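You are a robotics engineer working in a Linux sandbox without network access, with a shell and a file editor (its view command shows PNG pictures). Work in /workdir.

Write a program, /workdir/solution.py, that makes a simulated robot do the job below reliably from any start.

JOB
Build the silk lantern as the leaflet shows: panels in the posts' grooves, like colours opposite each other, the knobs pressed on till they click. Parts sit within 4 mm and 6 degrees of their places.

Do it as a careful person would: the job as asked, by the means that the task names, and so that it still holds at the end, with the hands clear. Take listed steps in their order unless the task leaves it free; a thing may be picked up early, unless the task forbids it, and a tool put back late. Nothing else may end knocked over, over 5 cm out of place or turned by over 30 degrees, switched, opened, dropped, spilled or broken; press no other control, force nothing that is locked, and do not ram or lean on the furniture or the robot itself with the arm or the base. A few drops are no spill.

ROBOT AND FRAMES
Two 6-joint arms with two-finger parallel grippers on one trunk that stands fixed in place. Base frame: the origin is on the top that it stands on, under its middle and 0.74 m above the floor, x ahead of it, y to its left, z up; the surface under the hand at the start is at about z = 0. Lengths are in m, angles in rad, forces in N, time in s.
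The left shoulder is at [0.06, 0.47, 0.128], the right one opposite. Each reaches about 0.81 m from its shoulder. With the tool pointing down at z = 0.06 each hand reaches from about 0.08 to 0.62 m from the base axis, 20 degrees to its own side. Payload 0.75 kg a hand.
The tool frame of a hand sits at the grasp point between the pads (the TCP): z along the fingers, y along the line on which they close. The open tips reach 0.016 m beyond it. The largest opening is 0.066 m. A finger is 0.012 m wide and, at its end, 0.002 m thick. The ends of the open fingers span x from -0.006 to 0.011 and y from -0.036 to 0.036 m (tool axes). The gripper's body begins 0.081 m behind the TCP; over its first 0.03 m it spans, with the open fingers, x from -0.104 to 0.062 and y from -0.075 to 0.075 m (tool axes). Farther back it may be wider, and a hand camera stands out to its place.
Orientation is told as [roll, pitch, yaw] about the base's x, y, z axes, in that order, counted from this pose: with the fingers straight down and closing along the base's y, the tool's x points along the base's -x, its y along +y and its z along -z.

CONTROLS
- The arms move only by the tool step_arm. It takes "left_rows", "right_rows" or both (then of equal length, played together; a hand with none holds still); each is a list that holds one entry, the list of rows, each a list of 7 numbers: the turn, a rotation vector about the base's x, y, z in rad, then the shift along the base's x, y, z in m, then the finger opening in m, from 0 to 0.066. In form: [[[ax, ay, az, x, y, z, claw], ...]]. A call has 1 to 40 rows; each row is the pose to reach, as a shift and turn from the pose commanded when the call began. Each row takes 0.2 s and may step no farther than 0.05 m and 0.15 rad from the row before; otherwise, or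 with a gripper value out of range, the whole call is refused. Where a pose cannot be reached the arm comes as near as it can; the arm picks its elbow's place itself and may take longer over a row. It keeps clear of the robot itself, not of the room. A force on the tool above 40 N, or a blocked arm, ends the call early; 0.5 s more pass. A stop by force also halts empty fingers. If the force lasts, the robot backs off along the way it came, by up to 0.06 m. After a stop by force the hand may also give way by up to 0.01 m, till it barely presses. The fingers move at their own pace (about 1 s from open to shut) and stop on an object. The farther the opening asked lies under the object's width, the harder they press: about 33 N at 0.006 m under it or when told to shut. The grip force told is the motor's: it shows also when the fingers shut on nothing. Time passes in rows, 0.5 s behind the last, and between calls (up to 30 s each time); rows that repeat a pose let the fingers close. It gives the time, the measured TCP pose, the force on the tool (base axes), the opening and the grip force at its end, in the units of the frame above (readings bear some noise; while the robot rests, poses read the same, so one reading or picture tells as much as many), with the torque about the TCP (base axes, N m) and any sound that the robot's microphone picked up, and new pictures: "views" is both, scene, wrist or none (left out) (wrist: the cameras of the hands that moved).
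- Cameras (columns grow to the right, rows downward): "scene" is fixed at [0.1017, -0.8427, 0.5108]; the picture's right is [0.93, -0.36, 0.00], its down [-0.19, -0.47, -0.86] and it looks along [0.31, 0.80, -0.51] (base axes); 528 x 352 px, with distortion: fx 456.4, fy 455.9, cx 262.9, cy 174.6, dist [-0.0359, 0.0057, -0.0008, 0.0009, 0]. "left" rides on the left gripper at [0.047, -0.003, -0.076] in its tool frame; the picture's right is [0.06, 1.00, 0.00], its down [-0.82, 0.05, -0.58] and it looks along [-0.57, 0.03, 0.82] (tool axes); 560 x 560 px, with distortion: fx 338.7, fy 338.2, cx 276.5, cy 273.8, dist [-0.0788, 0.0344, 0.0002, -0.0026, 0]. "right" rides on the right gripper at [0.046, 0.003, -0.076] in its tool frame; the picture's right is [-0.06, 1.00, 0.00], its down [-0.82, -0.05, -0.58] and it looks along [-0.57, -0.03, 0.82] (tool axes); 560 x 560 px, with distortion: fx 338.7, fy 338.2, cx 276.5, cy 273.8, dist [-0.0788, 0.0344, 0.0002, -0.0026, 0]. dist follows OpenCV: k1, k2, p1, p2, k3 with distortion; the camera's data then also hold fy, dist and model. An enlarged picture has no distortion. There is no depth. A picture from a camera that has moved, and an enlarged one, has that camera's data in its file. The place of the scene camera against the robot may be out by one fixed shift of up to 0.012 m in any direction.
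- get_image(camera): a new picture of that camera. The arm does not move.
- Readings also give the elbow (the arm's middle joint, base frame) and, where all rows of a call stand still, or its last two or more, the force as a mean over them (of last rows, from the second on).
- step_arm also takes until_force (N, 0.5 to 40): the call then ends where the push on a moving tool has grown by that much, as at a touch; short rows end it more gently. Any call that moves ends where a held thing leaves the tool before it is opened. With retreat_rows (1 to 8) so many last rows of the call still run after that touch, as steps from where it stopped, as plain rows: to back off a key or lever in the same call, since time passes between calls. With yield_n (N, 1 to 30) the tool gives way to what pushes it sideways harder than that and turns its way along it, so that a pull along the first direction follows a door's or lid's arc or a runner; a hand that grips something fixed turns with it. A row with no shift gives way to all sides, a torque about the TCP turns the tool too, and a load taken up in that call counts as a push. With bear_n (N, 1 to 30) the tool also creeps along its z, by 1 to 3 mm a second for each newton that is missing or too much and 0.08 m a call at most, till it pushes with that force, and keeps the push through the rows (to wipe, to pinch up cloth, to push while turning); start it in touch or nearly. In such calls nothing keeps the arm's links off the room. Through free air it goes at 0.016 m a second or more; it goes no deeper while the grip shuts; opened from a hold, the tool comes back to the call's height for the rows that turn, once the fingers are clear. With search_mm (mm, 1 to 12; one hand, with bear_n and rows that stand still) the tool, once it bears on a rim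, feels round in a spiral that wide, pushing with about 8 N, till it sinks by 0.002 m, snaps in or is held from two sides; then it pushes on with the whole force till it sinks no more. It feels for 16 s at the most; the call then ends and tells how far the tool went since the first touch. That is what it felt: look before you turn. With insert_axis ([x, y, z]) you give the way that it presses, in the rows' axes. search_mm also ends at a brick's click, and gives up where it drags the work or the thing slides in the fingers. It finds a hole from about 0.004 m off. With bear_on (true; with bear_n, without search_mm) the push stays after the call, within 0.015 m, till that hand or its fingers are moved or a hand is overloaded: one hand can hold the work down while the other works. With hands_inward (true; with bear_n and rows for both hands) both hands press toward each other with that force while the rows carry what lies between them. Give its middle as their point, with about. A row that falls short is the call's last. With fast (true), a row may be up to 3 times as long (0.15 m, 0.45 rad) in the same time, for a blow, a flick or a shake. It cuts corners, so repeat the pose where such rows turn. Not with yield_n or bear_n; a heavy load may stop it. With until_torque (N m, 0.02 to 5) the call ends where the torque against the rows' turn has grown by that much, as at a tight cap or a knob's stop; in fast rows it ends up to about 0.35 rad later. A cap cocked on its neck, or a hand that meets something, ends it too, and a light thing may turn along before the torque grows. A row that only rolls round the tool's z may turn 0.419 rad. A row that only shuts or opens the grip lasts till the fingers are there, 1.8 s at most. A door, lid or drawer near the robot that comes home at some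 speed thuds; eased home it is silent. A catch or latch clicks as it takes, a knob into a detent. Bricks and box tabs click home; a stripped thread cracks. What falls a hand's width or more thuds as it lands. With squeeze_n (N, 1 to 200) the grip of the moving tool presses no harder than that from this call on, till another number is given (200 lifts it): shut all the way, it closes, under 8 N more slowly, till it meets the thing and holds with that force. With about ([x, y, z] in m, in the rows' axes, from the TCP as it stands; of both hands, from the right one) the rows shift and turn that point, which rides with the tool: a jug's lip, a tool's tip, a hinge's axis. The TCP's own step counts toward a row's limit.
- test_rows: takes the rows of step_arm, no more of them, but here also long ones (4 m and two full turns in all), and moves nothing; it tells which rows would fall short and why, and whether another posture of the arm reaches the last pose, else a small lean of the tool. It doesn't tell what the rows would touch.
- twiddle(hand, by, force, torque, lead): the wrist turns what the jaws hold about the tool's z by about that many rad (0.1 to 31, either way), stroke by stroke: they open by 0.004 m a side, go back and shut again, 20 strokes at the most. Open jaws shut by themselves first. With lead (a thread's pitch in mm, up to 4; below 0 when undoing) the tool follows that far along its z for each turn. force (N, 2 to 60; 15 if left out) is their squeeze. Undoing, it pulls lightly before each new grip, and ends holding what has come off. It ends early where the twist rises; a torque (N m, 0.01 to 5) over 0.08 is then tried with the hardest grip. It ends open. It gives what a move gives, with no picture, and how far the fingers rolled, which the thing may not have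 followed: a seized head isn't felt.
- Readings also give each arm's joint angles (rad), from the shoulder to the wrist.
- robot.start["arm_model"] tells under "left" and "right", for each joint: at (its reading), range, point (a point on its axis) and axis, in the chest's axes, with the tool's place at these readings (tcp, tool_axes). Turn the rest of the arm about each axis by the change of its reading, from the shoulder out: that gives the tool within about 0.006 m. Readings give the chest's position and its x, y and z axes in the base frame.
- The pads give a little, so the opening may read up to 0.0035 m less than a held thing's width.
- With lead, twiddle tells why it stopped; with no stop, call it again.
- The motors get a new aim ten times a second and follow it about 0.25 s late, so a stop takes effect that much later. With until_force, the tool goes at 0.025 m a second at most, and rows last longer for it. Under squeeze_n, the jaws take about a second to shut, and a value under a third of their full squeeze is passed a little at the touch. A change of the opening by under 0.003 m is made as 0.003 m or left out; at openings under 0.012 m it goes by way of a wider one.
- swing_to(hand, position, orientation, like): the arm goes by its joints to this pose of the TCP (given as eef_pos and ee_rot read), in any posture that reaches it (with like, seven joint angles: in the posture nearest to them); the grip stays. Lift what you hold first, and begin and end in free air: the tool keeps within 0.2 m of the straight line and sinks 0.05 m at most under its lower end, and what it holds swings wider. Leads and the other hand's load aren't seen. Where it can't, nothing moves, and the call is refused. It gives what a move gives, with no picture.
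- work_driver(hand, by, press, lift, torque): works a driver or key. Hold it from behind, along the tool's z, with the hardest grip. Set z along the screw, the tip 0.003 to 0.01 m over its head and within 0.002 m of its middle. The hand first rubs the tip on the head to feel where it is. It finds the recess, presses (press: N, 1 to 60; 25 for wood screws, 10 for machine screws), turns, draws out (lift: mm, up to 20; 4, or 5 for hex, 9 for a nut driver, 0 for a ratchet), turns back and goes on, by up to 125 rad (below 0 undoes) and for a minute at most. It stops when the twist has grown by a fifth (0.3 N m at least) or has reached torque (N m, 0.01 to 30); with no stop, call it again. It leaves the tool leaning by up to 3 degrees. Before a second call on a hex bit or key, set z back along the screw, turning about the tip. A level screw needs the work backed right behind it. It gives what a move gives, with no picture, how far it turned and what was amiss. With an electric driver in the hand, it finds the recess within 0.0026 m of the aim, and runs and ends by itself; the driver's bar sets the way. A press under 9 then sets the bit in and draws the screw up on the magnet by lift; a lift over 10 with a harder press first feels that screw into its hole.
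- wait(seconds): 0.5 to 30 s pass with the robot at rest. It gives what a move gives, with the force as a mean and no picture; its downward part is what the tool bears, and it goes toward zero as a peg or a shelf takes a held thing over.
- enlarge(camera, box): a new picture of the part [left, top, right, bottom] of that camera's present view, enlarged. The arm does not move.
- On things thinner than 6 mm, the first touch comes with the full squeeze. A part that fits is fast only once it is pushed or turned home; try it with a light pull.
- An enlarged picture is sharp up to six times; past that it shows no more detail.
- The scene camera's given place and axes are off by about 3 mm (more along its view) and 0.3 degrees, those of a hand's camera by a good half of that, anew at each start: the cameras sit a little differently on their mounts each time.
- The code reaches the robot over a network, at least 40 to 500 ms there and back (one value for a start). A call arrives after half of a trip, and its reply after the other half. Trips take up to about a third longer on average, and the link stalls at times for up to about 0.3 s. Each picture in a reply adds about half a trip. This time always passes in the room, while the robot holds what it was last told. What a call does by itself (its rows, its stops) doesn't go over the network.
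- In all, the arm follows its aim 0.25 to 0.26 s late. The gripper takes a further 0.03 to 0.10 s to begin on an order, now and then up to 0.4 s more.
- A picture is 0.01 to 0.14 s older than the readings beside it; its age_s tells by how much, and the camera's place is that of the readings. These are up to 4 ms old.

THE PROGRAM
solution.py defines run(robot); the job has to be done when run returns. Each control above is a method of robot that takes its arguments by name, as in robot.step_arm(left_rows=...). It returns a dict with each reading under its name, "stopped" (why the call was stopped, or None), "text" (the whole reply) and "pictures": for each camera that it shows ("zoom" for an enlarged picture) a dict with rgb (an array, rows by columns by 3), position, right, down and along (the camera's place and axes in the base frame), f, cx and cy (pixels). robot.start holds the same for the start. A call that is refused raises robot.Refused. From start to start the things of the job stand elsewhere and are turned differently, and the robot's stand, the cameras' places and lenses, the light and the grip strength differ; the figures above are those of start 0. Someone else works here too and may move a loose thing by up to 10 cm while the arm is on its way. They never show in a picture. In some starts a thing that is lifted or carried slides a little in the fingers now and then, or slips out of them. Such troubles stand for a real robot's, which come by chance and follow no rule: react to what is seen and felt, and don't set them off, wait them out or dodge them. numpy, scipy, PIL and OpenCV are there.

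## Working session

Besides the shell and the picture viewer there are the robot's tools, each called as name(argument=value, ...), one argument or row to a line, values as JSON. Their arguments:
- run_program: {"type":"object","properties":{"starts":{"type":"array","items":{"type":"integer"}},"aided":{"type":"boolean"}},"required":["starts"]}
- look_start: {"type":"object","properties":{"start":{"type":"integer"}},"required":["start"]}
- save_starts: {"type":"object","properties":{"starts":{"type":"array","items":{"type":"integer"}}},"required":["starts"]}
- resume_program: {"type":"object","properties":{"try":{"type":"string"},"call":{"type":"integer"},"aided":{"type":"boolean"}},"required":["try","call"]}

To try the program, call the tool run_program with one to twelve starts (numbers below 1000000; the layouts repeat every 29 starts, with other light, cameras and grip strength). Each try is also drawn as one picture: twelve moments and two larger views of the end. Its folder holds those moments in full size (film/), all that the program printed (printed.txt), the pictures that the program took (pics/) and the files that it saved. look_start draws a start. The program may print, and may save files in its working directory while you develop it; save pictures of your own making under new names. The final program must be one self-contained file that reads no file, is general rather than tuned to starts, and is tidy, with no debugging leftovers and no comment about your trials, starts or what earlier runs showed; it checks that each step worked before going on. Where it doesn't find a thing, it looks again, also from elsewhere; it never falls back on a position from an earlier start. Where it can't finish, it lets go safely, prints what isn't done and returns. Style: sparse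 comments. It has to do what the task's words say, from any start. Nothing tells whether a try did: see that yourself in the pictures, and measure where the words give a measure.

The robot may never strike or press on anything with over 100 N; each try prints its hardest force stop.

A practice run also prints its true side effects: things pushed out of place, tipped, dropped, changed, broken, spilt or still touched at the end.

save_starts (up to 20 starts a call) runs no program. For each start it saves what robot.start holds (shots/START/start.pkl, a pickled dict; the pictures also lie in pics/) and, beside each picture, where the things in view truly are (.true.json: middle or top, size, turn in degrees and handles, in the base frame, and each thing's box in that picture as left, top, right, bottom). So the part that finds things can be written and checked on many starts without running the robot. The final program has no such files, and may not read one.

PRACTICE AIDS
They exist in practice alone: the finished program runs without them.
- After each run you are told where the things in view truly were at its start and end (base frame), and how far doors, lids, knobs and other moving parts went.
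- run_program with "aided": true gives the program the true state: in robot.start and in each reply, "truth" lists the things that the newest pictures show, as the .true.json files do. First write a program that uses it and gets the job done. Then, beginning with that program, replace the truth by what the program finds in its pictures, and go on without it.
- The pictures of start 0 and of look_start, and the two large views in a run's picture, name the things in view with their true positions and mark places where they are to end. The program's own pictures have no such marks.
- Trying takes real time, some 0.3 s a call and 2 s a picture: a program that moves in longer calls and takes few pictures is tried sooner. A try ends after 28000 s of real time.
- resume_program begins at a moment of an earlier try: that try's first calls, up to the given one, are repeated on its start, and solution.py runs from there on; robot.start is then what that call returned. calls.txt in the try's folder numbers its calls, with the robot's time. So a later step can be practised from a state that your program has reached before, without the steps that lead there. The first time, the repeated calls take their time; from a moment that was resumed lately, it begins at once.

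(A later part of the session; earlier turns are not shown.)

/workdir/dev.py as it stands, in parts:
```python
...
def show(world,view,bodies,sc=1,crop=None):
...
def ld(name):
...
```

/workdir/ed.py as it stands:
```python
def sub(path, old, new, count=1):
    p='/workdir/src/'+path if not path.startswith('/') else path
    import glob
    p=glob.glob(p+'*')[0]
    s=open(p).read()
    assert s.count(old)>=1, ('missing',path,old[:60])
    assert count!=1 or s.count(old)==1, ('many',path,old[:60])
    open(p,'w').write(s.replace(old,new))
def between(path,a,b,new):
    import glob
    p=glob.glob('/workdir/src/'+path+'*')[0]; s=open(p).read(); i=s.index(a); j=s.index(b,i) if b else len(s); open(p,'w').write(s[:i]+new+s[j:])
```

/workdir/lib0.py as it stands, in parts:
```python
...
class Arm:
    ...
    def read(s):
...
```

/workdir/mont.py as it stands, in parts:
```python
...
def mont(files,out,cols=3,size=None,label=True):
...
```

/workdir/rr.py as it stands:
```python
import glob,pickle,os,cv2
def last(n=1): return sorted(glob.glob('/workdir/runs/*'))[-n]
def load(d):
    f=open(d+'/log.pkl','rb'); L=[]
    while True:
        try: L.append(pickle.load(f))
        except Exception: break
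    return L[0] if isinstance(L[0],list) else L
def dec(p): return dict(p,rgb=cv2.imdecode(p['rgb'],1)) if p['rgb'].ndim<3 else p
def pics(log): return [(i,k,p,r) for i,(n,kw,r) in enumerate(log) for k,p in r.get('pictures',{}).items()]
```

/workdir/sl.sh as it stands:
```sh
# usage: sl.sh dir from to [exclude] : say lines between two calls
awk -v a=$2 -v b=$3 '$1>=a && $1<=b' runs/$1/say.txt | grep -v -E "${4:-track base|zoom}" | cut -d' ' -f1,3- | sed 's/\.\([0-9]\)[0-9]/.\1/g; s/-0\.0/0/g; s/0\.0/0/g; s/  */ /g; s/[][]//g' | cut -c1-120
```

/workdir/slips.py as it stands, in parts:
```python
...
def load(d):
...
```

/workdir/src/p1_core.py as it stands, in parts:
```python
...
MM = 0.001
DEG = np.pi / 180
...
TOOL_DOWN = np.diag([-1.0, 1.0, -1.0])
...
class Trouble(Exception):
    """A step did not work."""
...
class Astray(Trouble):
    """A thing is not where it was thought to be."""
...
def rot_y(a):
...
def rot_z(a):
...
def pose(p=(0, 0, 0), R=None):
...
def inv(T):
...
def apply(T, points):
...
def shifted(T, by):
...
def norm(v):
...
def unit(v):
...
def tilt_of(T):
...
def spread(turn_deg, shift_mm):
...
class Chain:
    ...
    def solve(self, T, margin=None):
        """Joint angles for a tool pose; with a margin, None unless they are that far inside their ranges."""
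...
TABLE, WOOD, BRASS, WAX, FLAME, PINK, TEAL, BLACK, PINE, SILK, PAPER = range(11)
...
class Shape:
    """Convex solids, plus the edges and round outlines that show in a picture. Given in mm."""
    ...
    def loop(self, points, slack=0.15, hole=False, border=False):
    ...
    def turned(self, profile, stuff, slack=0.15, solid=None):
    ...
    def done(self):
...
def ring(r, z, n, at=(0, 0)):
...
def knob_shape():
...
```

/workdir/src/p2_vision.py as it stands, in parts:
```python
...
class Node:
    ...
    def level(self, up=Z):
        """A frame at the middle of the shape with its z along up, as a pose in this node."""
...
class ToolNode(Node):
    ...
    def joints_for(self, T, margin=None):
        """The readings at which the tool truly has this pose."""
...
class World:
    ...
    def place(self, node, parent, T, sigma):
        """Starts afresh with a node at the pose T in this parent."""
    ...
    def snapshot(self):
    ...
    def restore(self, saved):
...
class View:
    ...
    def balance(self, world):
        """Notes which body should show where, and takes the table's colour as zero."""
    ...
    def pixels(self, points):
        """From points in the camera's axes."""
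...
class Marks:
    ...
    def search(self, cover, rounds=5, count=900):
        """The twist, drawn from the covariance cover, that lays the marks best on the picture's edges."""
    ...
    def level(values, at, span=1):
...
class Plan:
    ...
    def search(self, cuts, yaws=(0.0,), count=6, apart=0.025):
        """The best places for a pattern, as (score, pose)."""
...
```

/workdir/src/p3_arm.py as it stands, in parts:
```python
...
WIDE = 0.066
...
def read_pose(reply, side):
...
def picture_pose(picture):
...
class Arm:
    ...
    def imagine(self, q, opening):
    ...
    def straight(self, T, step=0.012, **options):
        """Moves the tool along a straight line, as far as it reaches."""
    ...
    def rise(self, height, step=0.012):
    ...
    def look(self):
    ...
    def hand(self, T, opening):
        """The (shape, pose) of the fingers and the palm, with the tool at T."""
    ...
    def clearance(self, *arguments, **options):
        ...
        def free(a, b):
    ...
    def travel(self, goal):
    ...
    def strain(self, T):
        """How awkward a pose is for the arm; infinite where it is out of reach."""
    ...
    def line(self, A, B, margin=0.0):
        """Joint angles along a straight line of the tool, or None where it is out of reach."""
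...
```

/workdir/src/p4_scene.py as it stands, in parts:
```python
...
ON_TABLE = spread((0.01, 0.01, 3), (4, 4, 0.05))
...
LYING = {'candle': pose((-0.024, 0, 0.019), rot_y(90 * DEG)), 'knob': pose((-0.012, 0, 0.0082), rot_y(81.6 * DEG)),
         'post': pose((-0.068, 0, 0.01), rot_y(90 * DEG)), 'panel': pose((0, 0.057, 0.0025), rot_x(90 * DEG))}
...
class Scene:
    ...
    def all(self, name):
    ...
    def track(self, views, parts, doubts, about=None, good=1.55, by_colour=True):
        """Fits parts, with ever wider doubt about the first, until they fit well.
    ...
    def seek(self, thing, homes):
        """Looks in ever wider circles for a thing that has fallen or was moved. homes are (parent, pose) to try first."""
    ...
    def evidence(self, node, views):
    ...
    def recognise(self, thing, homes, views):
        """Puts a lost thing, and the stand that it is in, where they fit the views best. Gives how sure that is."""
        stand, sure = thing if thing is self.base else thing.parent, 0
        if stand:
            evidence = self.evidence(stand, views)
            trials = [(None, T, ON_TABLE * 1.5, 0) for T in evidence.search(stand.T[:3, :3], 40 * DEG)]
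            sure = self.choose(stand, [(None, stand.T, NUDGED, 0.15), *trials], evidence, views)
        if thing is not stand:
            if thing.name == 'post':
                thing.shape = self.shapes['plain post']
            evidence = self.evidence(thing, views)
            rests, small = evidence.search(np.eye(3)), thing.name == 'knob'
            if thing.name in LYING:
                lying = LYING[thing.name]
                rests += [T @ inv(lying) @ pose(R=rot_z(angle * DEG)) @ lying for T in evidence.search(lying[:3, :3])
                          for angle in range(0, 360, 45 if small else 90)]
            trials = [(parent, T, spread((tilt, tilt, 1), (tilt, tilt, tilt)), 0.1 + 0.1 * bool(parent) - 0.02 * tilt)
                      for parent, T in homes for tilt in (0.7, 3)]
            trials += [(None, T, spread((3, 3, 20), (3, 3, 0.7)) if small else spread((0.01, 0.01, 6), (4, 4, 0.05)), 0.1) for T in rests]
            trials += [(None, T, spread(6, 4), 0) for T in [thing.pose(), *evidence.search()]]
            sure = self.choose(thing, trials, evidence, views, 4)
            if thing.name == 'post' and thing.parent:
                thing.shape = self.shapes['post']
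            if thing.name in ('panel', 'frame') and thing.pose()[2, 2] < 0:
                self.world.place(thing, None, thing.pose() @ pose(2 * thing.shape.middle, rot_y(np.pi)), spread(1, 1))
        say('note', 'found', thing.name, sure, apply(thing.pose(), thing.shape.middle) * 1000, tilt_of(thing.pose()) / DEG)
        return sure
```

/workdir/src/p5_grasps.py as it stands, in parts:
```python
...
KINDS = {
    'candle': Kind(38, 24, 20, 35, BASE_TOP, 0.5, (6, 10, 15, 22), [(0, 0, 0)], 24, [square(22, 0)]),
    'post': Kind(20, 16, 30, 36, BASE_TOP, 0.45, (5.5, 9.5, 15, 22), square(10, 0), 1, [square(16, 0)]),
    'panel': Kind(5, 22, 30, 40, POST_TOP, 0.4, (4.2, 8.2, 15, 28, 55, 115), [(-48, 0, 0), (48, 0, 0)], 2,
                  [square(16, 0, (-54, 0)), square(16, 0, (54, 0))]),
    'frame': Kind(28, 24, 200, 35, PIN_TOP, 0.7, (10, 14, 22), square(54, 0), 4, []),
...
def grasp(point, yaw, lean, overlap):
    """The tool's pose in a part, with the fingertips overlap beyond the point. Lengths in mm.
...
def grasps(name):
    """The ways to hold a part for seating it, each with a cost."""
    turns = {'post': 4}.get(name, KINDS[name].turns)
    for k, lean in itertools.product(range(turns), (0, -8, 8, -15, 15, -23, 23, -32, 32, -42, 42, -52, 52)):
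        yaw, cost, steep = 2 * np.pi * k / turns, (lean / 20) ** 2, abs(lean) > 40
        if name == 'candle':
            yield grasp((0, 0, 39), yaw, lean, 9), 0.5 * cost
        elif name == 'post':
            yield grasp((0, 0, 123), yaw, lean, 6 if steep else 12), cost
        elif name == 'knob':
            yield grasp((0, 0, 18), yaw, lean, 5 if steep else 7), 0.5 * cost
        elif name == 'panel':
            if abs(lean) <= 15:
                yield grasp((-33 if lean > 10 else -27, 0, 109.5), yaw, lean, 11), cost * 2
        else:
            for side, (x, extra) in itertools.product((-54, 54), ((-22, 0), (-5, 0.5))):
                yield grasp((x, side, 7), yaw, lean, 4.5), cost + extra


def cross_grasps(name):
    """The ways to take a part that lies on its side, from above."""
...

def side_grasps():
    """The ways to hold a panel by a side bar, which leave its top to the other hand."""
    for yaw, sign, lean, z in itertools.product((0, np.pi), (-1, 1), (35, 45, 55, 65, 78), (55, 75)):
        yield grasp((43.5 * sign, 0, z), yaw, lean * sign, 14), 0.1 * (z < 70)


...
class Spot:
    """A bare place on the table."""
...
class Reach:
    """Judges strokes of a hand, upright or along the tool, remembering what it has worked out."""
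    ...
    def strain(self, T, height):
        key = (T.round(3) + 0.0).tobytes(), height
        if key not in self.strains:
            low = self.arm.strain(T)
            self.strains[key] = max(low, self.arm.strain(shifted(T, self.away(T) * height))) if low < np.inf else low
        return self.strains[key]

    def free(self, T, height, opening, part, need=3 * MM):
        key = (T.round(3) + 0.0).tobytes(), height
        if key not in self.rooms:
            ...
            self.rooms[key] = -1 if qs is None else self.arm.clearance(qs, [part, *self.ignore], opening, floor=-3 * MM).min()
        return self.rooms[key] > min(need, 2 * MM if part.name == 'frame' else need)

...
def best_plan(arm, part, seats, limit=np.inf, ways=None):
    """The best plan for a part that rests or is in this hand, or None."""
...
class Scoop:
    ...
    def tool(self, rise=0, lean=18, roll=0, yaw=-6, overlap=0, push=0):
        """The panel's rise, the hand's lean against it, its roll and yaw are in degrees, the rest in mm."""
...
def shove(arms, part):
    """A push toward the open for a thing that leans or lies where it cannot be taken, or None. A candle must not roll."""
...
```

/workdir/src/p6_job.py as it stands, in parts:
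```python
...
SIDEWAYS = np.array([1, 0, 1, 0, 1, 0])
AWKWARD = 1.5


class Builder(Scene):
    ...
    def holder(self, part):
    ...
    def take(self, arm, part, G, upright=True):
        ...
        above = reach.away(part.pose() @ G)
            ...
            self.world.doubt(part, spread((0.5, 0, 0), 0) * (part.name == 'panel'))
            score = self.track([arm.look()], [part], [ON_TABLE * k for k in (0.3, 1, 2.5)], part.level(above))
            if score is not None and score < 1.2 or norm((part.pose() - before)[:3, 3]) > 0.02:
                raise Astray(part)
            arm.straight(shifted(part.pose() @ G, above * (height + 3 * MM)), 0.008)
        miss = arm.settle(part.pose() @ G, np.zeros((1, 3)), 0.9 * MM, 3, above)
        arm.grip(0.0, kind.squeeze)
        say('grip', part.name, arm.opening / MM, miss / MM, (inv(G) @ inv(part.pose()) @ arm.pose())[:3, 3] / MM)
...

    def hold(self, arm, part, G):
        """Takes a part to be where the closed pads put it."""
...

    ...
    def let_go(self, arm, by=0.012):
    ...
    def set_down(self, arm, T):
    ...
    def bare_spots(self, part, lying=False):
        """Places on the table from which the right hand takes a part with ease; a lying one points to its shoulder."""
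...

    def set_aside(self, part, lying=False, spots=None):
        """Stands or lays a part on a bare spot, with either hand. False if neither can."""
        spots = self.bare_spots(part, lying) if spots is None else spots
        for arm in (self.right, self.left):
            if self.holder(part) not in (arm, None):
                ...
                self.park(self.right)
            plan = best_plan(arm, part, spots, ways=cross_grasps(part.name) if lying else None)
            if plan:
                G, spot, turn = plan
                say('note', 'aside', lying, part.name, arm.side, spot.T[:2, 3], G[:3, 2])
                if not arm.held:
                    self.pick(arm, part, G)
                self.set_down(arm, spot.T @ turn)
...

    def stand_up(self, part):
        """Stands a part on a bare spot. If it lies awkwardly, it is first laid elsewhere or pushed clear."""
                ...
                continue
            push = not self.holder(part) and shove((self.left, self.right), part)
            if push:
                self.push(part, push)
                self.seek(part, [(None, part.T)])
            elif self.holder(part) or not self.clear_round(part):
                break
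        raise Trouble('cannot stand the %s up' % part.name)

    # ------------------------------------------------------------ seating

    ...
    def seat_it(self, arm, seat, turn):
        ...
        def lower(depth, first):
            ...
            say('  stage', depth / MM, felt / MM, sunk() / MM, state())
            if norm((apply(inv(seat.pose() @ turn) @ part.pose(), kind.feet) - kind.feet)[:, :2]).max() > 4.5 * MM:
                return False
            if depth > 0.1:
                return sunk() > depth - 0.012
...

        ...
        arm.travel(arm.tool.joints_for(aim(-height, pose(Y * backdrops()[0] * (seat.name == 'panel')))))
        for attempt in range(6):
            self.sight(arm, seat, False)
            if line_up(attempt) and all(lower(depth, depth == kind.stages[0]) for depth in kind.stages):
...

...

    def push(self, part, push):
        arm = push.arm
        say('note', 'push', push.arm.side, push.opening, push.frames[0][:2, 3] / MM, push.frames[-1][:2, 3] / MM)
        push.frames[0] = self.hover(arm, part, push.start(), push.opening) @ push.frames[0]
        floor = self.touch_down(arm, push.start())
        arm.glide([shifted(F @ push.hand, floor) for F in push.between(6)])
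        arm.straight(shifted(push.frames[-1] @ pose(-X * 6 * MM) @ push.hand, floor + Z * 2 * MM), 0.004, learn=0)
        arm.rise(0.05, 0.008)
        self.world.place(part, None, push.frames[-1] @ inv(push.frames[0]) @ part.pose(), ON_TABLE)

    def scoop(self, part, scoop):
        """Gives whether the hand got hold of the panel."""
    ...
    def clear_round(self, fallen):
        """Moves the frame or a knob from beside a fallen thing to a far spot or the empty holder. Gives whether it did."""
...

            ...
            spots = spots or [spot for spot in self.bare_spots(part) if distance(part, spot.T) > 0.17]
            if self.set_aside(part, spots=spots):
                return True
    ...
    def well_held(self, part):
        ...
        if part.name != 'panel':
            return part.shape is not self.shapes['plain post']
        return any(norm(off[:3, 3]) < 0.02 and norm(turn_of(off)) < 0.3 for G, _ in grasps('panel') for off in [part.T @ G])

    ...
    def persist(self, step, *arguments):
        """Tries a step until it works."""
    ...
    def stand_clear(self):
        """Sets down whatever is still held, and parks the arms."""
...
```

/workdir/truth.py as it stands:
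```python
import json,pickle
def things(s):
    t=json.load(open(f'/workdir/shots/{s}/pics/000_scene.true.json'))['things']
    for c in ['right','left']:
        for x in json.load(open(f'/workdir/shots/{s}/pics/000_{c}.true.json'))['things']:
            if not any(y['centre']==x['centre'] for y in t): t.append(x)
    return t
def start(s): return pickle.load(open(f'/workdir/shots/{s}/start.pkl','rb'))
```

```bash
cd /workdir; export OMP_NUM_THREADS=1; cat /tmp/a.out; cat > k2.py <<'E'
exec(open('dev.py').read())
L=load('runs/054_start149')
def knob2():
    s = Shape()
    s.turned([(8.3, 0), (8.3, 12)], BRASS, 0.2)
    s.loop(ring(3.8, 0, 8), 0.3)
    s.turned([(8.6, 12), (10.6, 15), (11, 18.5), (9.8, 22), (6, 24.3), (1, 25)], BRASS, 0.25, solid=(10, 13.5, 23))
    return s.done()
ims=[]
for c in (799,801):
  for shp in (knob_shape,knob2):
    b=ld('054_start149_%d'%c); a=b.right; k=min(b.all('knob'),key=lambda p:p.pose()[2,3]); k.shape=shp()
    v=View(dec(L[c][2]['pictures']['right']),a.camera).balance(b.world); s0=b.world.snapshot(); T0=k.pose(); head=apply(T0,Z*.018)
    eye=v.pose()[:3,3]; out=[]
    for name,T in [('up',pose()),('inv',pose(Z*.025,rot_y(np.pi)))]+[('l%d'%y,pose(R=rot_z(y*DEG))@LYING['knob']) for y in range(0,360,45)]:
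        b.world.restore(s0); m=apply(T0,k.shape.middle); mine=apply(T,k.shape.middle); at=eye+(m-eye)*(mine[2]-eye[2])/(m[2]-eye[2])
        b.world.place(k,None,shifted(T,at-mine),np.zeros(6))
        sc=b.track([v],[k],[spread((.1,.1,20),(3,3,.1))],k.level()); out.append('%s %.2f'%(name,sc))
        if name in('up','inv') and shp is knob2:
            p=v.pixels(apply(inv(v.pose()),m)).astype(int); ims.append(show(b.world,v,[k],3,(p[0]-60,p[1]-60,p[0]+60,p[1]+60)))
    print(c,*out)
mont(ims,'v/a.png',4,360)
E
rm -f v/a.png; python k2.py
grep -h -B3 "grip knob" runs/049*/say.txt runs/05[0-4]*/say.txt | grep "track knob" | tr -d '[]' | awk '{printf "%.2f\n", $5+$7}' | sort -n | head -20 | tr '\n' ' '
```

```text
799 up 1.50 inv 1.98 l0 1.17 l45 1.27 l90 0.89 l135 1.23 l180 1.29 l225 1.35 l270 1.29 l315 1.08
799 up 1.52 inv 1.93 l0 1.30 l45 1.36 l90 1.07 l135 1.28 l180 1.23 l225 1.26 l270 1.19 l315 1.13
801 up 1.49 inv 1.96 l0 1.35 l45 1.40 l90 1.04 l135 1.30 l180 1.38 l225 1.39 l270 1.35 l315 0.98
801 up 1.39 inv 1.97 l0 1.21 l45 1.38 l90 1.27 l135 1.17 l180 1.33 l225 1.30 l270 1.14 l315 1.11
1.42 1.50 1.66 1.66 1.67 1.67 1.68 1.68 1.69 1.69 1.70 1.70 1.71 1.71 1.71 1.71 1.71 1.72 1.72 1.72 
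```

View /workdir/v/a.png

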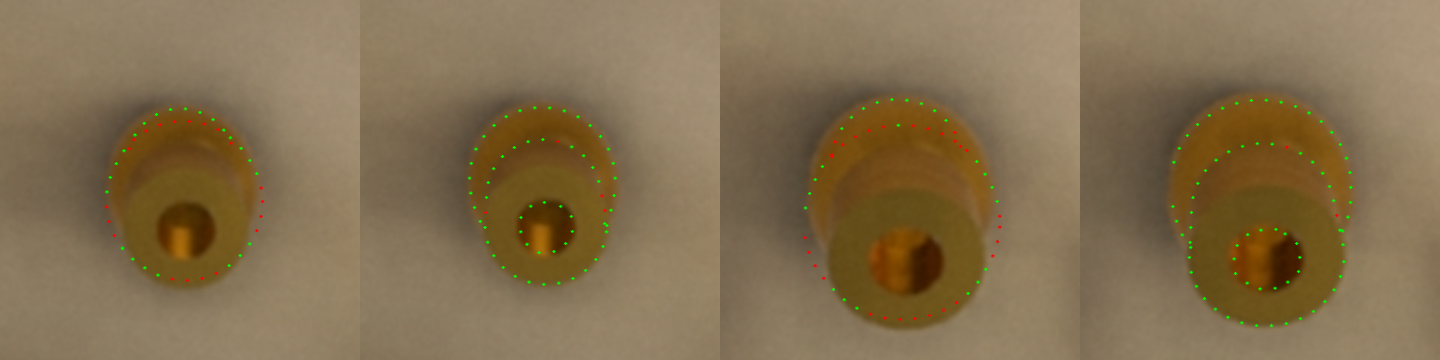

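```bash
cd /workdir; export OMP_NUM_THREADS=1; cat > e.py <<'E'
from ed import *
sub('p1',"""    s.turned([(8.3, 0), (8.3, 12)], BRASS, 0.2)
""","""    s.turned([(8.3, 0), (8.3, 12)], BRASS, 0.2)
    s.loop(ring(3.8, 0, 8), 0.3)
""")
sub('p4',"""            if thing.name in LYING:
                lying""","""            if small:
                rests += evidence.search(rot_y(np.pi))
            if thing.name in LYING:
                lying""")
E
python e.py; cat > k3.py <<'E'
exec(open('dev.py').read())
L=load('runs/054_start149')
def say(*a):
    if 'track' not in a[0]: print(*[np.round(x,2) if not isinstance(x,str) else x for x in a])
b=ld('054_start149_769'); views=[]
k=min(b.all('knob'),key=lambda p:norm(p.pose()[:2,3]-(.425,-.141))); k.shape=knob_shape()
for c in range(758,770):
    for side,p in L[c][2].get('pictures',{}).items():
        a=getattr(b,side); q=a.chain.solve(picture_pose(p)@inv(inv(read_pose(L[0][2],side))@picture_pose(L[0][2]['pictures'][side])))
        with a.imagine(q,.066): views.append(View(dec(p),a.camera).balance(b.world))
        print(c,side,np.round(unit(apply(k.pose(),k.shape.middle)-views[-1].pose()[:3,3]),2),round(norm(apply(k.pose(),k.shape.middle)-views[-1].pose()[:3,3]),2))
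import io,contextlib
o=io.StringIO()
with contextlib.redirect_stdout(o): b.recognise(k,b.homes[k],views)
l=o.getvalue().split('\n'); print('\n'.join(l[:8]+l[-7:]))
ims=[]
for v in views:
    p=v.pixels(apply(inv(v.pose()),apply(k.pose(),k.shape.middle))).astype(int); ims.append(show(b.world,v,[k],3,(p[0]-40,p[1]-40,p[0]+40,p[1]+40)))
mont(ims,'v/a.png',4,240)
E
rm -f v/a.png; python k3.py
```

```text
763 right [ 0.41 -0.32 -0.85] 0.33
765 right [ 0.21  0.44 -0.87] 0.37
767 right [-0.26  0.05 -0.96] 0.33
769 right [-0.09 -0.11 -0.99] 0.21
   guess knob 0.1 1.64 0.69 [ 426.07 -141.55   11.38] [-0.03 -0.08  1.  ]
   guess knob 0.1 1.7 0.69 [ 426.11 -141.57   11.28] [-0.06 -0.05  1.  ]
   guess knob 0.1 1.67 0.71 [ 425.55 -141.93   11.59] [-0.03 -0.01 -1.  ]
   guess knob 0.1 1.74 0.69 [ 425.69 -141.97   11.77] [-0.03 -0.01 -1.  ]
   guess knob 0.1 0.99 0.54 [ 428.17 -142.61    9.89] [-0.58  0.8   0.15]
   guess knob 0.1 1.09 0.36 [ 432.25 -142.52    9.74] [-0.99  0.07  0.09]
   guess knob 0.1 1.04 0.35 [ 431.57 -138.58    9.77] [-0.88 -0.47  0.1 ]
   guess knob 0.1 0.97 0.48 [ 427.9  -141.49    9.89] [-0.15 -0.98  0.15]
   guess knob 0.0 1.74 0.66 [ 425.33 -142.03   15.23] [-0.04 -0.03 -1.  ]
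   guess knob 0.0 1.68 0.67 [ 425.38 -142.06   13.56] [-0.04 -0.03 -1.  ]
   guess knob 0.0 1.62 0.67 [ 425.35 -142.02   13.27] [-0.04 -0.03 -1.  ]
   guess knob 0.0 1.68 0.66 [ 425.35 -142.02   13.55] [-0.05 -0.03 -1.  ]
   guess knob 0.0 1.65 0.66 [ 425.34 -142.04   13.44] [-0.05 -0.03 -1.  ]
note found knob 1.58 [ 425.69 -141.97   11.77] 177.94
```

```bash
cd /workdir; cat res.py; echo ----; cat scenF.py; echo ---; cat scen.py; cat mkF.sh; sed -n 260,471p src/p5_grasps.py | grep -n "^def \|^class "
```

```text
# res.py run call script : solution.py = present sources, resumed with the state of that run at that call
import sys,os,subprocess
run,call,script=sys.argv[1:4]; path='/workdir/states/%s_%s.pkl'%(run,call); os.makedirs('states',exist_ok=True)
if not os.path.exists(path):
    exec(open('rp.py').read().replace("exec(open('dev.py').read())","exec(open('dev.py').read()); _src=open('runs/'+sys.argv[1]+'/solution.py').read(); exec(_src.split('import pickle as _pk')[0]); _st={}; exec(_src[_src.index('SCEN='):] if 'SCEN=' in _src else _src[_src.index('SEED='):] if 'SEED=' in _src else '')"))
    say=lambda *a:None
    b=play('runs/'+sys.argv[1],int(sys.argv[2]))
    for o in (b,b.left,b.right): o.robot=None; o.tb=None
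    for v in b.views+[getattr(a,'view',b.views[0]) for a in (b.left,b.right)]: v.maps={}
    pickle.dump(b,open(path,'wb'))
subprocess.run('cat src/p*.py devlog.py > solution.py',shell=True)
open('solution.py','a').write('''

class _U(_pk.Unpickler):
    def find_class(s,m,n): return globals()[n] if m=='__main__' else super().find_class(m,n)
def _run(robot):
    b=_U(open(%r,'rb')).load(); _st['b']=b
    for o in (b,b.left,b.right): o.robot=robot
    exp(b)
'''%path+open(sys.argv[3]).read())
----


# ---- dev scenario: lays a panel flat, and rescues it
def build(b):
    b.survey(); b.seats=lantern_seats(b.base); R=np.random.default_rng(int(abs(b.robot.start['right_eef_pos'][0])*1e4)+SEED)
    for k,s in enumerate(b.seats[1:5]): b.world.keep_out['ph%d'%k]=b.shapes['plain post'],s.pose()
    part=min(b.all('panel'),key=lambda p:p.pose()[1,3])
    for arm in (b.left,b.right):
        h=holds(arm,part)
        if h: break
    b.pick(arm,part,h[0][0])
    for n in range(ROUNDS):
        arm=b.holder(part); b.park(b.right if arm is b.left else b.left)
        far=apply(part.T,part.shape.middle); others=b.world.things(but=[part])
        for _ in range(60000):
            T=pose(R.uniform((.15,-.3,0),(.42,.15,0)),rot_z(R.uniform(0,7))@rot_x(R.choice((-1,1))*R.uniform(25,70)*DEG)@rot_y(R.integers(4)*np.pi/2))@pose(-part.shape.middle)
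            T=shifted(T,Z*(.004-apply(T,part.shape.cloud)[:,2].min())); H=T@inv(part.T)
            if H[2,3]<.035 or arm.strain(H)>2 or gaps(part.shape,(flat_pose(T)@LYING['panel'])[None],others)[0]<.012: continue
            qs=arm.line(H,H@pose(-Z*.05))
            if qs is not None and arm.clearance(qs,[part],.04,floor=0).min()>.008 and Reach(arm).free(H,.05,.01,part): break
        else: say('note','NOPLACE'); return
        arm.travel(arm.tool.joints_for(shifted(H,Z*.05))); arm.straight(H,.008); b.let_go(arm,.035); arm.straight(H@pose(-Z*.05)); arm.rise(.04)
        b.world.place(part,None,flat_pose(T)@LYING['panel'],ON_TABLE); b.homes[part]=[(None,part.T)]; b.lost=[part]; say('note','LAID',n)
        def step():
            if not b.holder(part): b.rescue(part)
        try: b.recover(); b.persist(step)
        except Trouble as e: say('note','FAIL',e); return
        say('note','GOT',n,b.holder(part).side); b.holder(part).look()
Builder.build=build
---


# ---- dev scenario: lets go of parts in mid travel
_P={'D':{'panel':1.0},'E':{'candle':1,'post':.5,'frame':1,'knob':.5},'G':{'candle':.5,'post':.25,'panel':.5,'frame':.5,'knob':.25}}[SCEN]; _due={}; _go={}
_send,_travel=Arm.send,Arm.travel
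def travel(self,goal):
    p=self.held
    if 'R' not in _st: _st['R']=np.random.default_rng(int(abs(self.robot.start['right_eef_pos'][0])*1e4))
    R=_st['R']
    if p is not None and not any(a.held is p for a in (_st['b'].left,_st['b'].right) if a is not self):
        if p not in _due: _due[p]=(R.integers(1,3) if self.side=='left' else 1)*(R.random()<_P.get(p.name,0))
        _due[p]-=1
        if _due[p]==0: _go[self]=1
    return _travel(self,goal)
def send(self,commands,**o):
    if _go.pop(self,0):
        p=self.held; commands=self.spaced(commands); k=_st['R'].integers(1,len(commands)+1)
        _send(self,commands[:k],**o); say('note','DROP',p.name,self.side,apply(p.pose(),p.shape.middle)*1000)
        for c in (min(.066,self.opening+.008),0.): self.note(self.robot.step_arm(**{self.side+'_rows':[[[0,0,0,0,0,0,c]]*3]}))
        self.check_grip(); return _send(self,commands[k:],**o) if k<len(commands) else True
    return _send(self,commands,**o)
Arm.send,Arm.travel=send,travel
_build=Builder.build
def build(self):
    _st['b']=self; _build(self)
Builder.build=build
cd /workdir && cat src/p*.py devlog.py > solution.py; echo "SEED=${1:-0}; ROUNDS=${2:-4}" >> solution.py; cat scenF.py >> solution.py; python -c "import solution"
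1:def rim_hold(arms, part, T):
16:def flat_pose(T):
21:def sides(level):
26:def works(arm, tools, opening, part):
38:class Scoop:
71:def wall_gap(frame, half, walls):
82:def scoops(arms, part, level, walls):
100:class Push:
135:def passes(half, frames, things):
142:def strokes(frame, half, walls):
167:def off_middle(T):
172:def on_table(T):
176:def next_push(arms, part, level, walls, light=()):
201:def shove(arms, part):
```

```bash
cd /workdir; export OMP_NUM_THREADS=1; cat > e.py <<'E'
from ed import *
sub('p5',"yield grasp((0, 0, 18), yaw, lean, 5 if steep else 7), 0.5 * cost","yield grasp((0, 0, 18), yaw, lean, 5 if steep else 7), 0.5 * cost + 0.5 * (lean > 0)  # leaning so hides the neck")
sub('p6',"""            score = self.track([arm.look()], [part], [ON_TABLE * k for k in (0.3, 1, 2.5)], part.level(above))
            if score is not None and score < 1.2 or norm((part.pose() - before)[:3, 3]) > 0.02:
                raise Astray(part)
""","""            score = self.track([arm.look()], [part], [ON_TABLE * k for k in (0.3, 1, 2.5)], part.level(above))
            if score is not None and score < 1.2 or norm((part.pose() - before)[:3, 3]) > 0.02:
                raise Astray(part)
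            if part.name == 'knob' and score and score < 1.62:
                self.check_rest(part, arm.view)
""")
sub('p6',"""    def hold(self, arm, part, G):""","""    def check_rest(self, knob, view):
        \"\"\"A knob looks much the same on its head or its side.\"\"\"
        saved, axis = self.world.snapshot(), knob.pose()[:3, 2]
        if self.recognise(knob, [], [view]) > 1.4 and knob.pose()[:3, 2] @ axis < 0.9:
            raise Trouble('the knob rests another way up')
        self.world.restore(saved)

    def hold(self, arm, part, G):""")
sub('p6',"""            if norm((apply(inv(seat.pose() @ turn) @ part.pose(), kind.feet) - kind.feet)[:, :2]).max() > 4.5 * MM:
                return False
""","""            aside = norm((apply(inv(seat.pose() @ turn) @ part.pose(), kind.feet) - kind.feet)[:, :2]).max()
            if seat.name == 'panel' and aside > 4.5 * MM:
                return False
""")
sub('p6',"for attempt in range(6):\n            self.sight","for attempt in range(3 if seat.name == 'knob' else 6):\n            self.sight")
sub('p6',"            return part.shape is not self.shapes['plain post']\n","            return part.name != 'knob' and part.shape is not self.shapes['plain post']\n")
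sub('p6',"""            push = not self.holder(part) and shove((self.left, self.right), part)
            if push:
                self.push(part, push)
                self.seek(part, [(None, part.T)])
            elif self.holder(part) or not self.clear_round(part):
                break
""","""            push = not self.holder(part) and shove((self.left, self.right), part)
            if push:
                self.push(part, push)
            if push or self.holder(part) and self.put_away(self.holder(part)):
                self.seek(part, [(None, part.T)])
            elif self.holder(part) or not self.clear_round(part):
                break
""")
sub('p6',"""    def stand_up(self, part):""","""    def put_away(self, arm):
        \"\"\"Lets go of a part just above a bare spot, however it sits in the hand. False if there is none.\"\"\"
        part, reach = arm.held, Reach(arm)
        low = pose(Z * (max(0.027, apply(part.T, part.shape.cloud)[:, 2].max()) + 2 * MM), TOOL_DOWN)
        for T in (spot.T @ turn @ low for spot in self.bare_spots(part) for turn in spot.turns):
            if reach.strain(T, 0.04) < 2 and reach.free(T, 0.04, WIDE, part):
                arm.travel(arm.tool.joints_for(shifted(T, Z * 0.04)))
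                arm.straight(T, 0.004, learn=0)
                self.let_go(arm)
                arm.rise(0.05, 0.008)
                return True
        return False

    def stand_up(self, part):""")
sub('p6',"""                    if plan:
                        self.set_down(arm, plan[1].T @ plan[2])
""","""                    if plan:
                        self.set_down(arm, plan[1].T @ plan[2])
                    else:
                        self.put_away(arm)
""")
E
python e.py; cat > k4.py <<'E'
exec(open('dev.py').read())
import time
L=load('runs/054_start149')
def say(*a):
    if a[0]=='note': print(*[np.round(x,2) if not isinstance(x,str) else x for x in a])
for c in (801,799):
    b=ld('054_start149_%d'%c); a=b.right; k=min(b.all('knob'),key=lambda p:p.pose()[2,3]); k.shape=knob_shape()
    v=View(dec(L[c][2]['pictures']['right']),a.camera).balance(b.world); t=time.time()
    try: b.check_rest(k,v)
    except Trouble as e: print(e,time.time()-t)
for lying in (False,True):
    t=time.time(); spots=b.bare_spots(k,lying); pl=best_plan(a,k,spots,ways=cross_grasps('knob') if lying else None)
    print(len(spots),pl and (np.round(pl[0],3),np.round(k.pose()@pl[0],3),np.round(pl[1].T@pl[2]@pl[0],3)),time.time()-t)
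E
python k4.py;  ./sl.sh 054_start149 95 130 "track base|zoom|guess"
```

```text
note found knob 1.77 [ 426.26 -141.23   12.12] 179.57
the knob rests another way up 3.769012451171875
note found knob 1.73 [ 427.15 -140.87   11.84] 179.26
the knob rests another way up 2.635934352874756
43 None 3.5333385467529297
21 None 181.085547208786
95 track post 0.9 79 0.9 4735
97 track post 0.9 107 0.9 8274
100 grip post 19.1 0.1 0.9 0 1.8
103 track post 0.1 168 0.5 16262
103 track post 0.1 164 0.5 15490
103 track post 0.2 98 0.8 8119
103 note cannot tell how the post sits in the hand
106 plan post
108 track post 0.4 96 0.8 7469
108 track post 0.6 85 0.8 6003
108 track post 0.6 86 0.8 5916
108 sight 0.8 -13.0 0 -1.2 0.5 21.6
110 track post 0.5 82 0.8 5604
110 track post 0.7 78 0.8 4692
110 track post 0.7 81 0.8 4541
111 sight 1.8 -19.0 -0.2 -4.2 0 25.6
113 track post 0.6 81 0.8 4484
113 track post 0.8 84 0.8 4270
113 track post 0.7 83 0.8 4296
114 sight 2.0 -21.0 -0.4 -4.6 -0.1 25.8
118 settled post 0 0.1 0 0 2.0 0 0 2.0
120 track post 0.7 71 0.8 4215
120 track post 0.7 85 0.8 4177
120 track post 0.8 83 0.8 4365
120 sight 2.7 -21.0 -0.2 -3.8 -0.1 24.4
120 stage 5.5 2.8 0.9 1.6 1.5 -1.3 1.6 1.5 -1.0
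122 track post 0.7 73 0.8 4317
122 sight 3.5 -20.4 -0.2 -4.0 -0.3 25.0
124 track post 0.8 77 0.8 4354
125 sight 4.1 -21.1 -0.4 -4.1 -0.3 25.0
127 track post 0.8 74 0.8 4386
128 sight 4.6 -21.1 -0.5 -3.9 -0.4 24.6
```

```bash
cd /workdir; export OMP_NUM_THREADS=1; cat > k5.py <<'E'
exec(open('dev.py').read())
b=ld('054_start149_799'); a=b.right; k=min(b.all('knob'),key=lambda p:p.pose()[2,3]); k.shape=knob_shape()
b.world.place(k,None,pose((.427,-.141,.025),rot_y(np.pi)),np.zeros(6)); r=Reach(a); kind=KINDS['knob']
def room(T,h,o):
    qs=a.line(T,shifted(T,Z*h)); return -1 if qs is None else round(a.clearance(qs,[k],o,floor=-3*MM).min()*1000,1)
spot=b.bare_spots(k,True)[0]; print(np.round(spot.T,2))
for lean in (110,-110,135,-135,150,-150):
  for ov in (5,3):
    G=[grasp((0,0,17),y*DEG,lean,ov) for y in range(0,360,30)]
    print(lean,ov,'pick',[room(k.pose()@g,.03,kind.open) for g in G if r.strain(k.pose()@g,.03)<9],'place',[(round(r.strain(spot.T@g,.04),1),room(spot.T@g,.04,.032)) for g in G if r.strain(spot.T@g,.04)<9])
E
python k5.py; rm -f v/a.png; python pv.py 054_start149 4 360 97 103 120 188
```

```text
[[-0.14 -0.36 -0.92  0.36]
 [ 0.05 -0.93  0.36 -0.41]
 [-0.99  0.    0.15  0.01]
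 [ 0.    0.    0.    1.  ]]
110 5 pick [np.float64(-49.8), np.float64(-51.3), np.float64(-51.1), np.float64(-26.5), np.float64(-26.5), np.float64(-27.9), np.float64(-35.7)] place [(np.float64(0.2), np.float64(-79.8)), (np.float64(0.1), np.float64(-33.0)), (np.float64(0.0), np.float64(-1.1)), (np.float64(0.0), np.float64(6.9)), (np.float64(0.0), np.float64(-1.1)), (np.float64(0.2), np.float64(-33.0))]
110 3 pick [np.float64(-49.6), np.float64(-50.8), np.float64(-50.9), np.float64(-25.8), np.float64(-25.8), np.float64(-27.1), np.float64(-35.6)] place [(np.float64(0.2), np.float64(-79.9)), (np.float64(0.1), np.float64(-32.1)), (np.float64(0.0), np.float64(0.4)), (np.float64(0.0), np.float64(8.7)), (np.float64(0.0), np.float64(0.4)), (np.float64(0.2), np.float64(-32.1))]
-110 5 pick [np.float64(-69.8), np.float64(-69.8), np.float64(-69.8), np.float64(-69.8), np.float64(-69.8), np.float64(-69.8), np.float64(-69.8)] place [(np.float64(0.3), np.float64(6.9)), (np.float64(0.1), np.float64(-1.1)), (np.float64(0.3), np.float64(-36.6)), (np.float64(1.1), np.float64(-158.9)), (np.float64(0.2), np.float64(-81.5)), (np.float64(0.2), np.float64(-36.6)), (np.float64(1.0), np.float64(-1.1))]
-110 3 pick [np.float64(-69.1), np.float64(-69.1), np.float64(-69.1), np.float64(-69.1), np.float64(-69.1), np.float64(-69.1), np.float64(-69.1)] place [(np.float64(0.3), np.float64(8.7)), (np.float64(0.1), np.float64(0.4)), (np.float64(0.3), np.float64(-35.8)), (np.float64(1.1), np.float64(-160.0)), (np.float64(0.2), np.float64(-81.6)), (np.float64(0.2), np.float64(-35.8)), (np.float64(1.0), np.float64(0.4))]
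135 5 pick [np.float64(-46.5), np.float64(-42.5), np.float64(-19.9), np.float64(3.9), np.float64(3.9), np.float64(-6.8), np.float64(-24.2)] place [(np.float64(0.2), np.float64(-85.5)), (np.float64(0.1), np.float64(-55.4)), (np.float64(0.0), np.float64(-40.1)), (np.float64(0.0), np.float64(-27.0)), (np.float64(0.2), np.float64(-40.1))]
135 3 pick [np.float64(-45.4), np.float64(-41.2), np.float64(-18.8), np.float64(5.3), np.float64(5.3), np.float64(-5.7), np.float64(-24.2)] place [(np.float64(0.2), np.float64(-85.7)), (np.float64(0.1), np.float64(-54.9)), (np.float64(0.0), np.float64(-39.1)), (np.float64(0.0), np.float64(-25.8)), (np.float64(0.2), np.float64(-39.1))]
-135 5 pick [np.float64(-23.7), np.float64(-8.1), np.float64(-22.7), np.float64(-24.2), np.float64(-45.4), np.float64(-40.9), np.float64(-22.3)] place [(np.float64(0.4), np.float64(4.2)), (np.float64(0.3), np.float64(-25.4)), (np.float64(0.3), np.float64(-86.7)), (np.float64(0.2), np.float64(-60.9)), (np.float64(1.0), np.float64(-25.4))]
-135 3 pick [np.float64(-24.2), np.float64(-6.7), np.float64(-22.7), np.float64(-24.2), np.float64(-45.4), np.float64(-40.9), np.float64(-21.2)] place [(np.float64(0.4), np.float64(5.4)), (np.float64(0.3), np.float64(-24.4)), (np.float64(0.3), np.float64(-86.9)), (np.float64(0.2), np.float64(-60.4)), (np.float64(1.0), np.float64(-24.4))]
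150 5 pick [np.float64(-35.0), np.float64(-28.0), np.float64(-12.6), np.float64(1.2), np.float64(2.2), np.float64(4.2), np.float64(4.2), np.float64(4.2), np.float64(-19.5), np.float64(-32.2)] place [(np.float64(0.7), np.float64(-87.2)), (np.float64(0.2), np.float64(-69.3)), (np.float64(0.1), np.float64(-71.5)), (np.float64(0.2), np.float64(-63.4))]
150 3 pick [np.float64(-35.0), np.float64(-28.0), np.float64(-12.6), np.float64(2.0), np.float64(2.6), np.float64(5.9), np.float64(5.9), np.float64(5.9), np.float64(-21.4), np.float64(-32.2)] place [(np.float64(0.2), np.float64(-69.0)), (np.float64(0.1), np.float64(-70.9)), (np.float64(0.2), np.float64(-62.7))]
-150 5 pick [np.float64(2.8), np.float64(4.2), np.float64(4.2), np.float64(4.2), np.float64(-13.0), np.float64(-35.5), np.float64(-39.2), np.float64(-30.8), np.float64(-12.5), np.float64(-0.1)] place [(np.float64(0.6), np.float64(-21.2)), (np.float64(0.8), np.float64(-88.1)), (np.float64(0.4), np.float64(-75.3)), (np.float64(1.1), np.float64(-50.1))]
-150 3 pick [np.float64(2.6), np.float64(5.9), np.float64(5.9), np.float64(5.9), np.float64(-13.7), np.float64(-35.5), np.float64(-39.2), np.float64(-30.8), np.float64(-12.6), np.float64(0.6)] place [(np.float64(0.6), np.float64(-20.4)), (np.float64(0.8), np.float64(-88.3)), (np.float64(0.4), np.float64(-75.0)), (np.float64(1.1), np.float64(-49.5))]
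```

View /workdir/v/a.png

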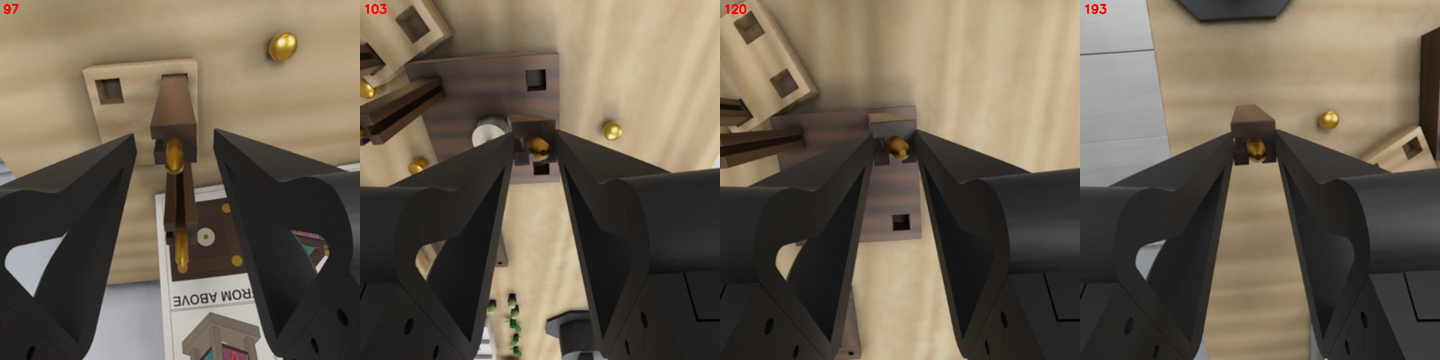

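```bash
cd /workdir; export OMP_NUM_THREADS=1; grep -n "set_aside" src/p6_job.py; cat > e.py <<'E'
from ed import *
sub('p6',"""    def set_aside(self, part, lying=False, spots=None):
        \"\"\"Stands or lays a part on a bare spot, with either hand. False if neither can.\"\"\"
        spots = self.bare_spots(part, lying) if spots is None else spots
""","""    def set_aside(self, part, spots=None, ways=None):
        \"\"\"Takes a part to a bare spot, with either hand. False if neither can.\"\"\"
        spots = self.bare_spots(part) if spots is None else spots
""")
sub('p6',"ways=cross_grasps(part.name) if lying else None)","ways=ways)")
sub('p6',"say('note', 'aside', lying, part.name","say('note', 'aside', bool(ways), part.name")
sub('p6',"self.set_aside(part, spots=spots)","self.set_aside(part, spots)")
between('p6',"    def stand_up(self, part):","    # ------------------------------------------------------------ seating",'''    def tip_over(self, knob):
        """Lets go of a knob that stood on its head at such a tilt that it falls on its side."""
        spots = [Spot(spot.T @ turn @ TIPPED, 12) for spot in self.bare_spots(knob)[:6] for turn in spot.turns[::2]]
        return self.set_aside(knob, spots, list(head_grasps()))

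    def stand_up(self, part):
        """Stands a part on a bare spot. If it rests awkwardly, it is first laid elsewhere or pushed clear."""
        for _ in range(5):
            arm = self.holder(part)
            if self.set_aside(part):
                return
            if part.name == 'knob' and tilt_of(part.pose()) > 130 * DEG:
                moved = self.tip_over(part)
            elif part.name in LYING and self.set_aside(part, self.bare_spots(part, lying=True), list(cross_grasps(part.name))):
                continue
            else:
                moved = False
            if moved or (self.put_away(arm) if arm else self.push(part, shove((self.left, self.right), part))):
                self.seek(part, [(None, part.T)])
            elif arm or not self.clear_round(part):
                break
        raise Trouble('cannot stand the %s up' % part.name)

''')
sub('p6',"""    def push(self, part, push):
        arm = push.arm
""","""    def push(self, part, push):
        \"\"\"Carries out a push. False if there is none.\"\"\"
        if not push:
            return False
        arm = push.arm
""")
sub('p6',"""@ inv(push.frames[0]) @ part.pose(), ON_TABLE)
""","""@ inv(push.frames[0]) @ part.pose(), ON_TABLE)
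        return True
""")
sub('p6',"AWKWARD = 1.5\n","AWKWARD = 1.5\nTIPPED = pose((-0.017, 0, 0.019), rot_y(112 * DEG))\n")
sub('p5',"def side_grasps():",'''def head_grasps():
    """The ways to take a knob that stands on its head."""
    for yaw, lean in itertools.product(range(0, 360, 30), (150, -150, 160, -160)):
        yield grasp((0, 0, 17), yaw * DEG, lean, 4), abs(lean) / 100


def side_grasps():''')
sub('p5',"""            low = self.arm.strain(T)
""","""            low = self.arm.strain(T) if apply(T, self.arm.palm.shape.cloud)[:, 2].min() > 0 else np.inf
""")
sub('p5',"        return self.rooms[key] > min(need, 2 * MM if part.name == 'frame' else need)","        return self.rooms[key] > (need or (2 if part.name == 'frame' else 3) * MM)")
sub('p5',"def free(self, T, height, opening, part, need=3 * MM):","def free(self, T, height, opening, part, need=None):")
E
python e.py; grep -n "\.free(" src/*.py | cut -c1-170; cat > k4.py <<'E'
exec(open('dev.py').read())
import time
b=ld('054_start149_799'); a=b.right; k=min(b.all('knob'),key=lambda p:p.pose()[2,3]); k.shape=knob_shape()
b.world.place(k,None,pose((.427,-.141,.025),rot_y(np.pi)),np.zeros(6))
t=time.time(); spots = [Spot(spot.T @ turn @ TIPPED, 12) for spot in b.bare_spots(k)[:6] for turn in spot.turns[::2]]
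pl=best_plan(a,k,spots,ways=list(head_grasps())); print(np.round(k.pose()@pl[0],3),np.round(pl[1].T@pl[2]@pl[0],3),time.time()-t)
t=time.time(); print(best_plan(a,k,b.bare_spots(k,True),ways=cross_grasps('knob')),time.time()-t)
E
python k4.py
cat > x3.py <<'E'
def exp(b):
    for k in b.all('knob'): k.shape=knob_shape()
    b.persist(b.install,'knob',4); b.stand_clear()
E
python res.py 054_start149 798 x3.py; sed -n 797,801p runs/054_start149/calls.txt | cut -c1-100
```

```text
115:    def set_aside(self, part, lying=False, spots=None):
150:            if self.set_aside(part):
152:            if part.name in LYING and self.set_aside(part, lying=True):
440:            if self.set_aside(part, spots=spots):
546:                self.set_aside(part)
566:                self.set_aside(part)
src/p5_grasps.py:179:        return any(cost < limit and cost + self.strain(T @ G, kind.lift) < limit and self.free(T @ G, kind.lift, kind.open, part)
src/p5_grasps.py:203:        if cost < limit and id(G) not in given and (T is None or reach.free(T @ G, kind.lift, kind.open, part)) \
src/p5_grasps.py:204:                and reach.free(tool, seat.depth() + HOVER, kind.width + 10 * MM, part, 1.5 * MM):
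src/p5_grasps.py:229:                                  if cost < np.inf and reach.free(T @ G, kind.lift, kind.open, part)), 20))
src/p5_grasps.py:244:                if cost > limit or not yours.free(H @ G, 0.06, kind.open, part, 0.016):
src/p5_grasps.py:249:                        if Reach(taker, upright=False).free(H @ G, 0.06, kind.open, part, 0.014):
src/p5_grasps.py:276:        if toward.free(T @ G, kind.lift, kind.open, part, need) and up.free(T @ G, 0.06, kind.width, part, MM):
src/p6_job.py:37:                       and reach.free(part.pose() @ G, h, kind.open, part)), kind.lift)
src/p6_job.py:140:            if reach.strain(T, 0.04) < 2 and reach.free(T, 0.04, WIDE, part):
[[ 0.    -1.     0.     0.427]
 [-0.866 -0.     0.5   -0.145]
 [-0.5   -0.    -0.866  0.02 ]
 [ 0.     0.     0.     1.   ]] [[-0.394  0.866 -0.308  0.293]
 [ 0.682  0.5    0.533 -0.329]
 [ 0.616  0.    -0.788  0.021]
 [ 0.     0.     0.     1.   ]] 4.174325942993164
None 17.555959463119507
797 1706.2 s get_image
798 1714.1 s step_arm
799 1714.4 s get_image
800 1716.8 s step_arm
801 1717.1 s get_image
```

```bash
cd /workdir; sed -n 264,282p src/p5_grasps.py
```

```text
def rim_hold(arms, part, T):
    """The best (arm, grasp) for a panel that lies anyhow at T, or None."""
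    kind, ways, options = KINDS['panel'], [(G, cost) for G, cost in rim_grasps() if (T @ G)[2, 2] < 0.1], []
    for arm in arms:
        toward, up = Reach(arm, upright=False), Reach(arm)
        for G, cost in ways:
            if min(apply(T @ G, finger.shape.cloud + Y * side * kind.open / 2)[:, 2].min() for finger, side in zip(arm.fingers, (-1, 1))) > -2 * MM:
                options.append((cost + toward.strain(T @ G, kind.lift) + up.strain(T @ G, 0.06) / 2 + 0.4 * RNG.random(), G, toward, up))
    options = sorted((option for option in options if option[0] < 8), key=lambda option: option[0])
    for need, (_, G, toward, up) in itertools.product((7 * MM, MM), options):
        if toward.free(T @ G, kind.lift, kind.open, part, need) and up.free(T @ G, 0.06, kind.width, part, MM):
            return toward.arm, G
    return None


def flat_pose(T):
    """The level frame on the table under the middle of a panel that lies at T."""
```

resume_program(
  try="054_start149",
  call=798,
)

```text
start 149: the program ran to its end; ended at 2001 s after 95 calls; force stops 0; side effects: none; picture: runs/055_start149/film.png
truly, at the start (base frame, m): lantern base middle [0.256, -0.16, 0.015], turned 5.0 degrees; battery candle middle [0.427, -0.473, 0.033], turned 119.0 degrees; grooved post middle [0.431, -0.336, 0.088], turned -97.0 degrees; grooved post middle [0.424, -0.395, 0.088], turned -7.0 degrees; grooved post middle [0.483, -0.403, 0.088], turned -97.0 degrees; grooved post middle [0.491, -0.343, 0.088], turned 173.0 degrees; pink silk panel middle [0.482, 0.132, 0.065], turned 4.0 degrees; teal silk panel middle [0.485, 0.091, 0.065], turned 4.0 degrees; pink silk panel middle [0.492, -0.006, 0.065], turned 4.0 degrees; teal silk panel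 middle [0.488, 0.045, 0.065], turned 4.0 degrees; lantern frame middle [0.33, 0.08, 0.006], turned 4.0 degrees; brass knob middle [0.111, -0.159, 0.013], turned -144.0 degrees; brass knob middle [0.369, -0.098, 0.013], turned 74.0 degrees; brass knob middle [0.417, -0.236, 0.013], turned -32.0 degrees; brass knob middle [0.28, -0.371, 0.013], turned -86.0 degrees; stepped block middle [0.365, 0.55, 0.027], turned -90.0 degrees
truly, at the end (base frame, m): lantern base middle [0.256, -0.16, 0.015], turned 5.0 degrees; grooved post middle [0.198, -0.11, 0.088], turned -85.0 degrees; grooved post middle [0.314, -0.209, 0.088], turned 95.0 degrees; grooved post middle [0.206, -0.218, 0.088], turned 5.0 degrees; grooved post middle [0.305, -0.101, 0.088], turned -175.0 degrees; teal silk panel middle [0.251, -0.105, 0.087], turned -175.0 degrees; pink silk panel middle [0.202, -0.164, 0.087], turned -85.0 degrees; teal silk panel middle [0.26, -0.213, 0.087], turned -175.0 degrees; lantern frame middle [0.256, -0.159, 0.151], turned 95.0 degrees; brass knob middle [0.314, -0.209, 0.17], turned 85.0 degrees; brass knob middle [0.198, -0.11, 0.17], turned -177.0 degrees; brass knob middle [0.305, -0.101, 0.17], turned -86.0 degrees; brass knob middle [0.206, -0.218, 0.17], turned -36.0 degrees; leaf collar middle [0.26, 0.435, 0.011], turned -60.0 degrees; leaf collar middle [0.255, 0.55, 0.011], turned -108.0 degrees; stepped block middle [0.365, 0.55, 0.027], turned -90.0 degrees
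Setback: the knob rests another way up
```

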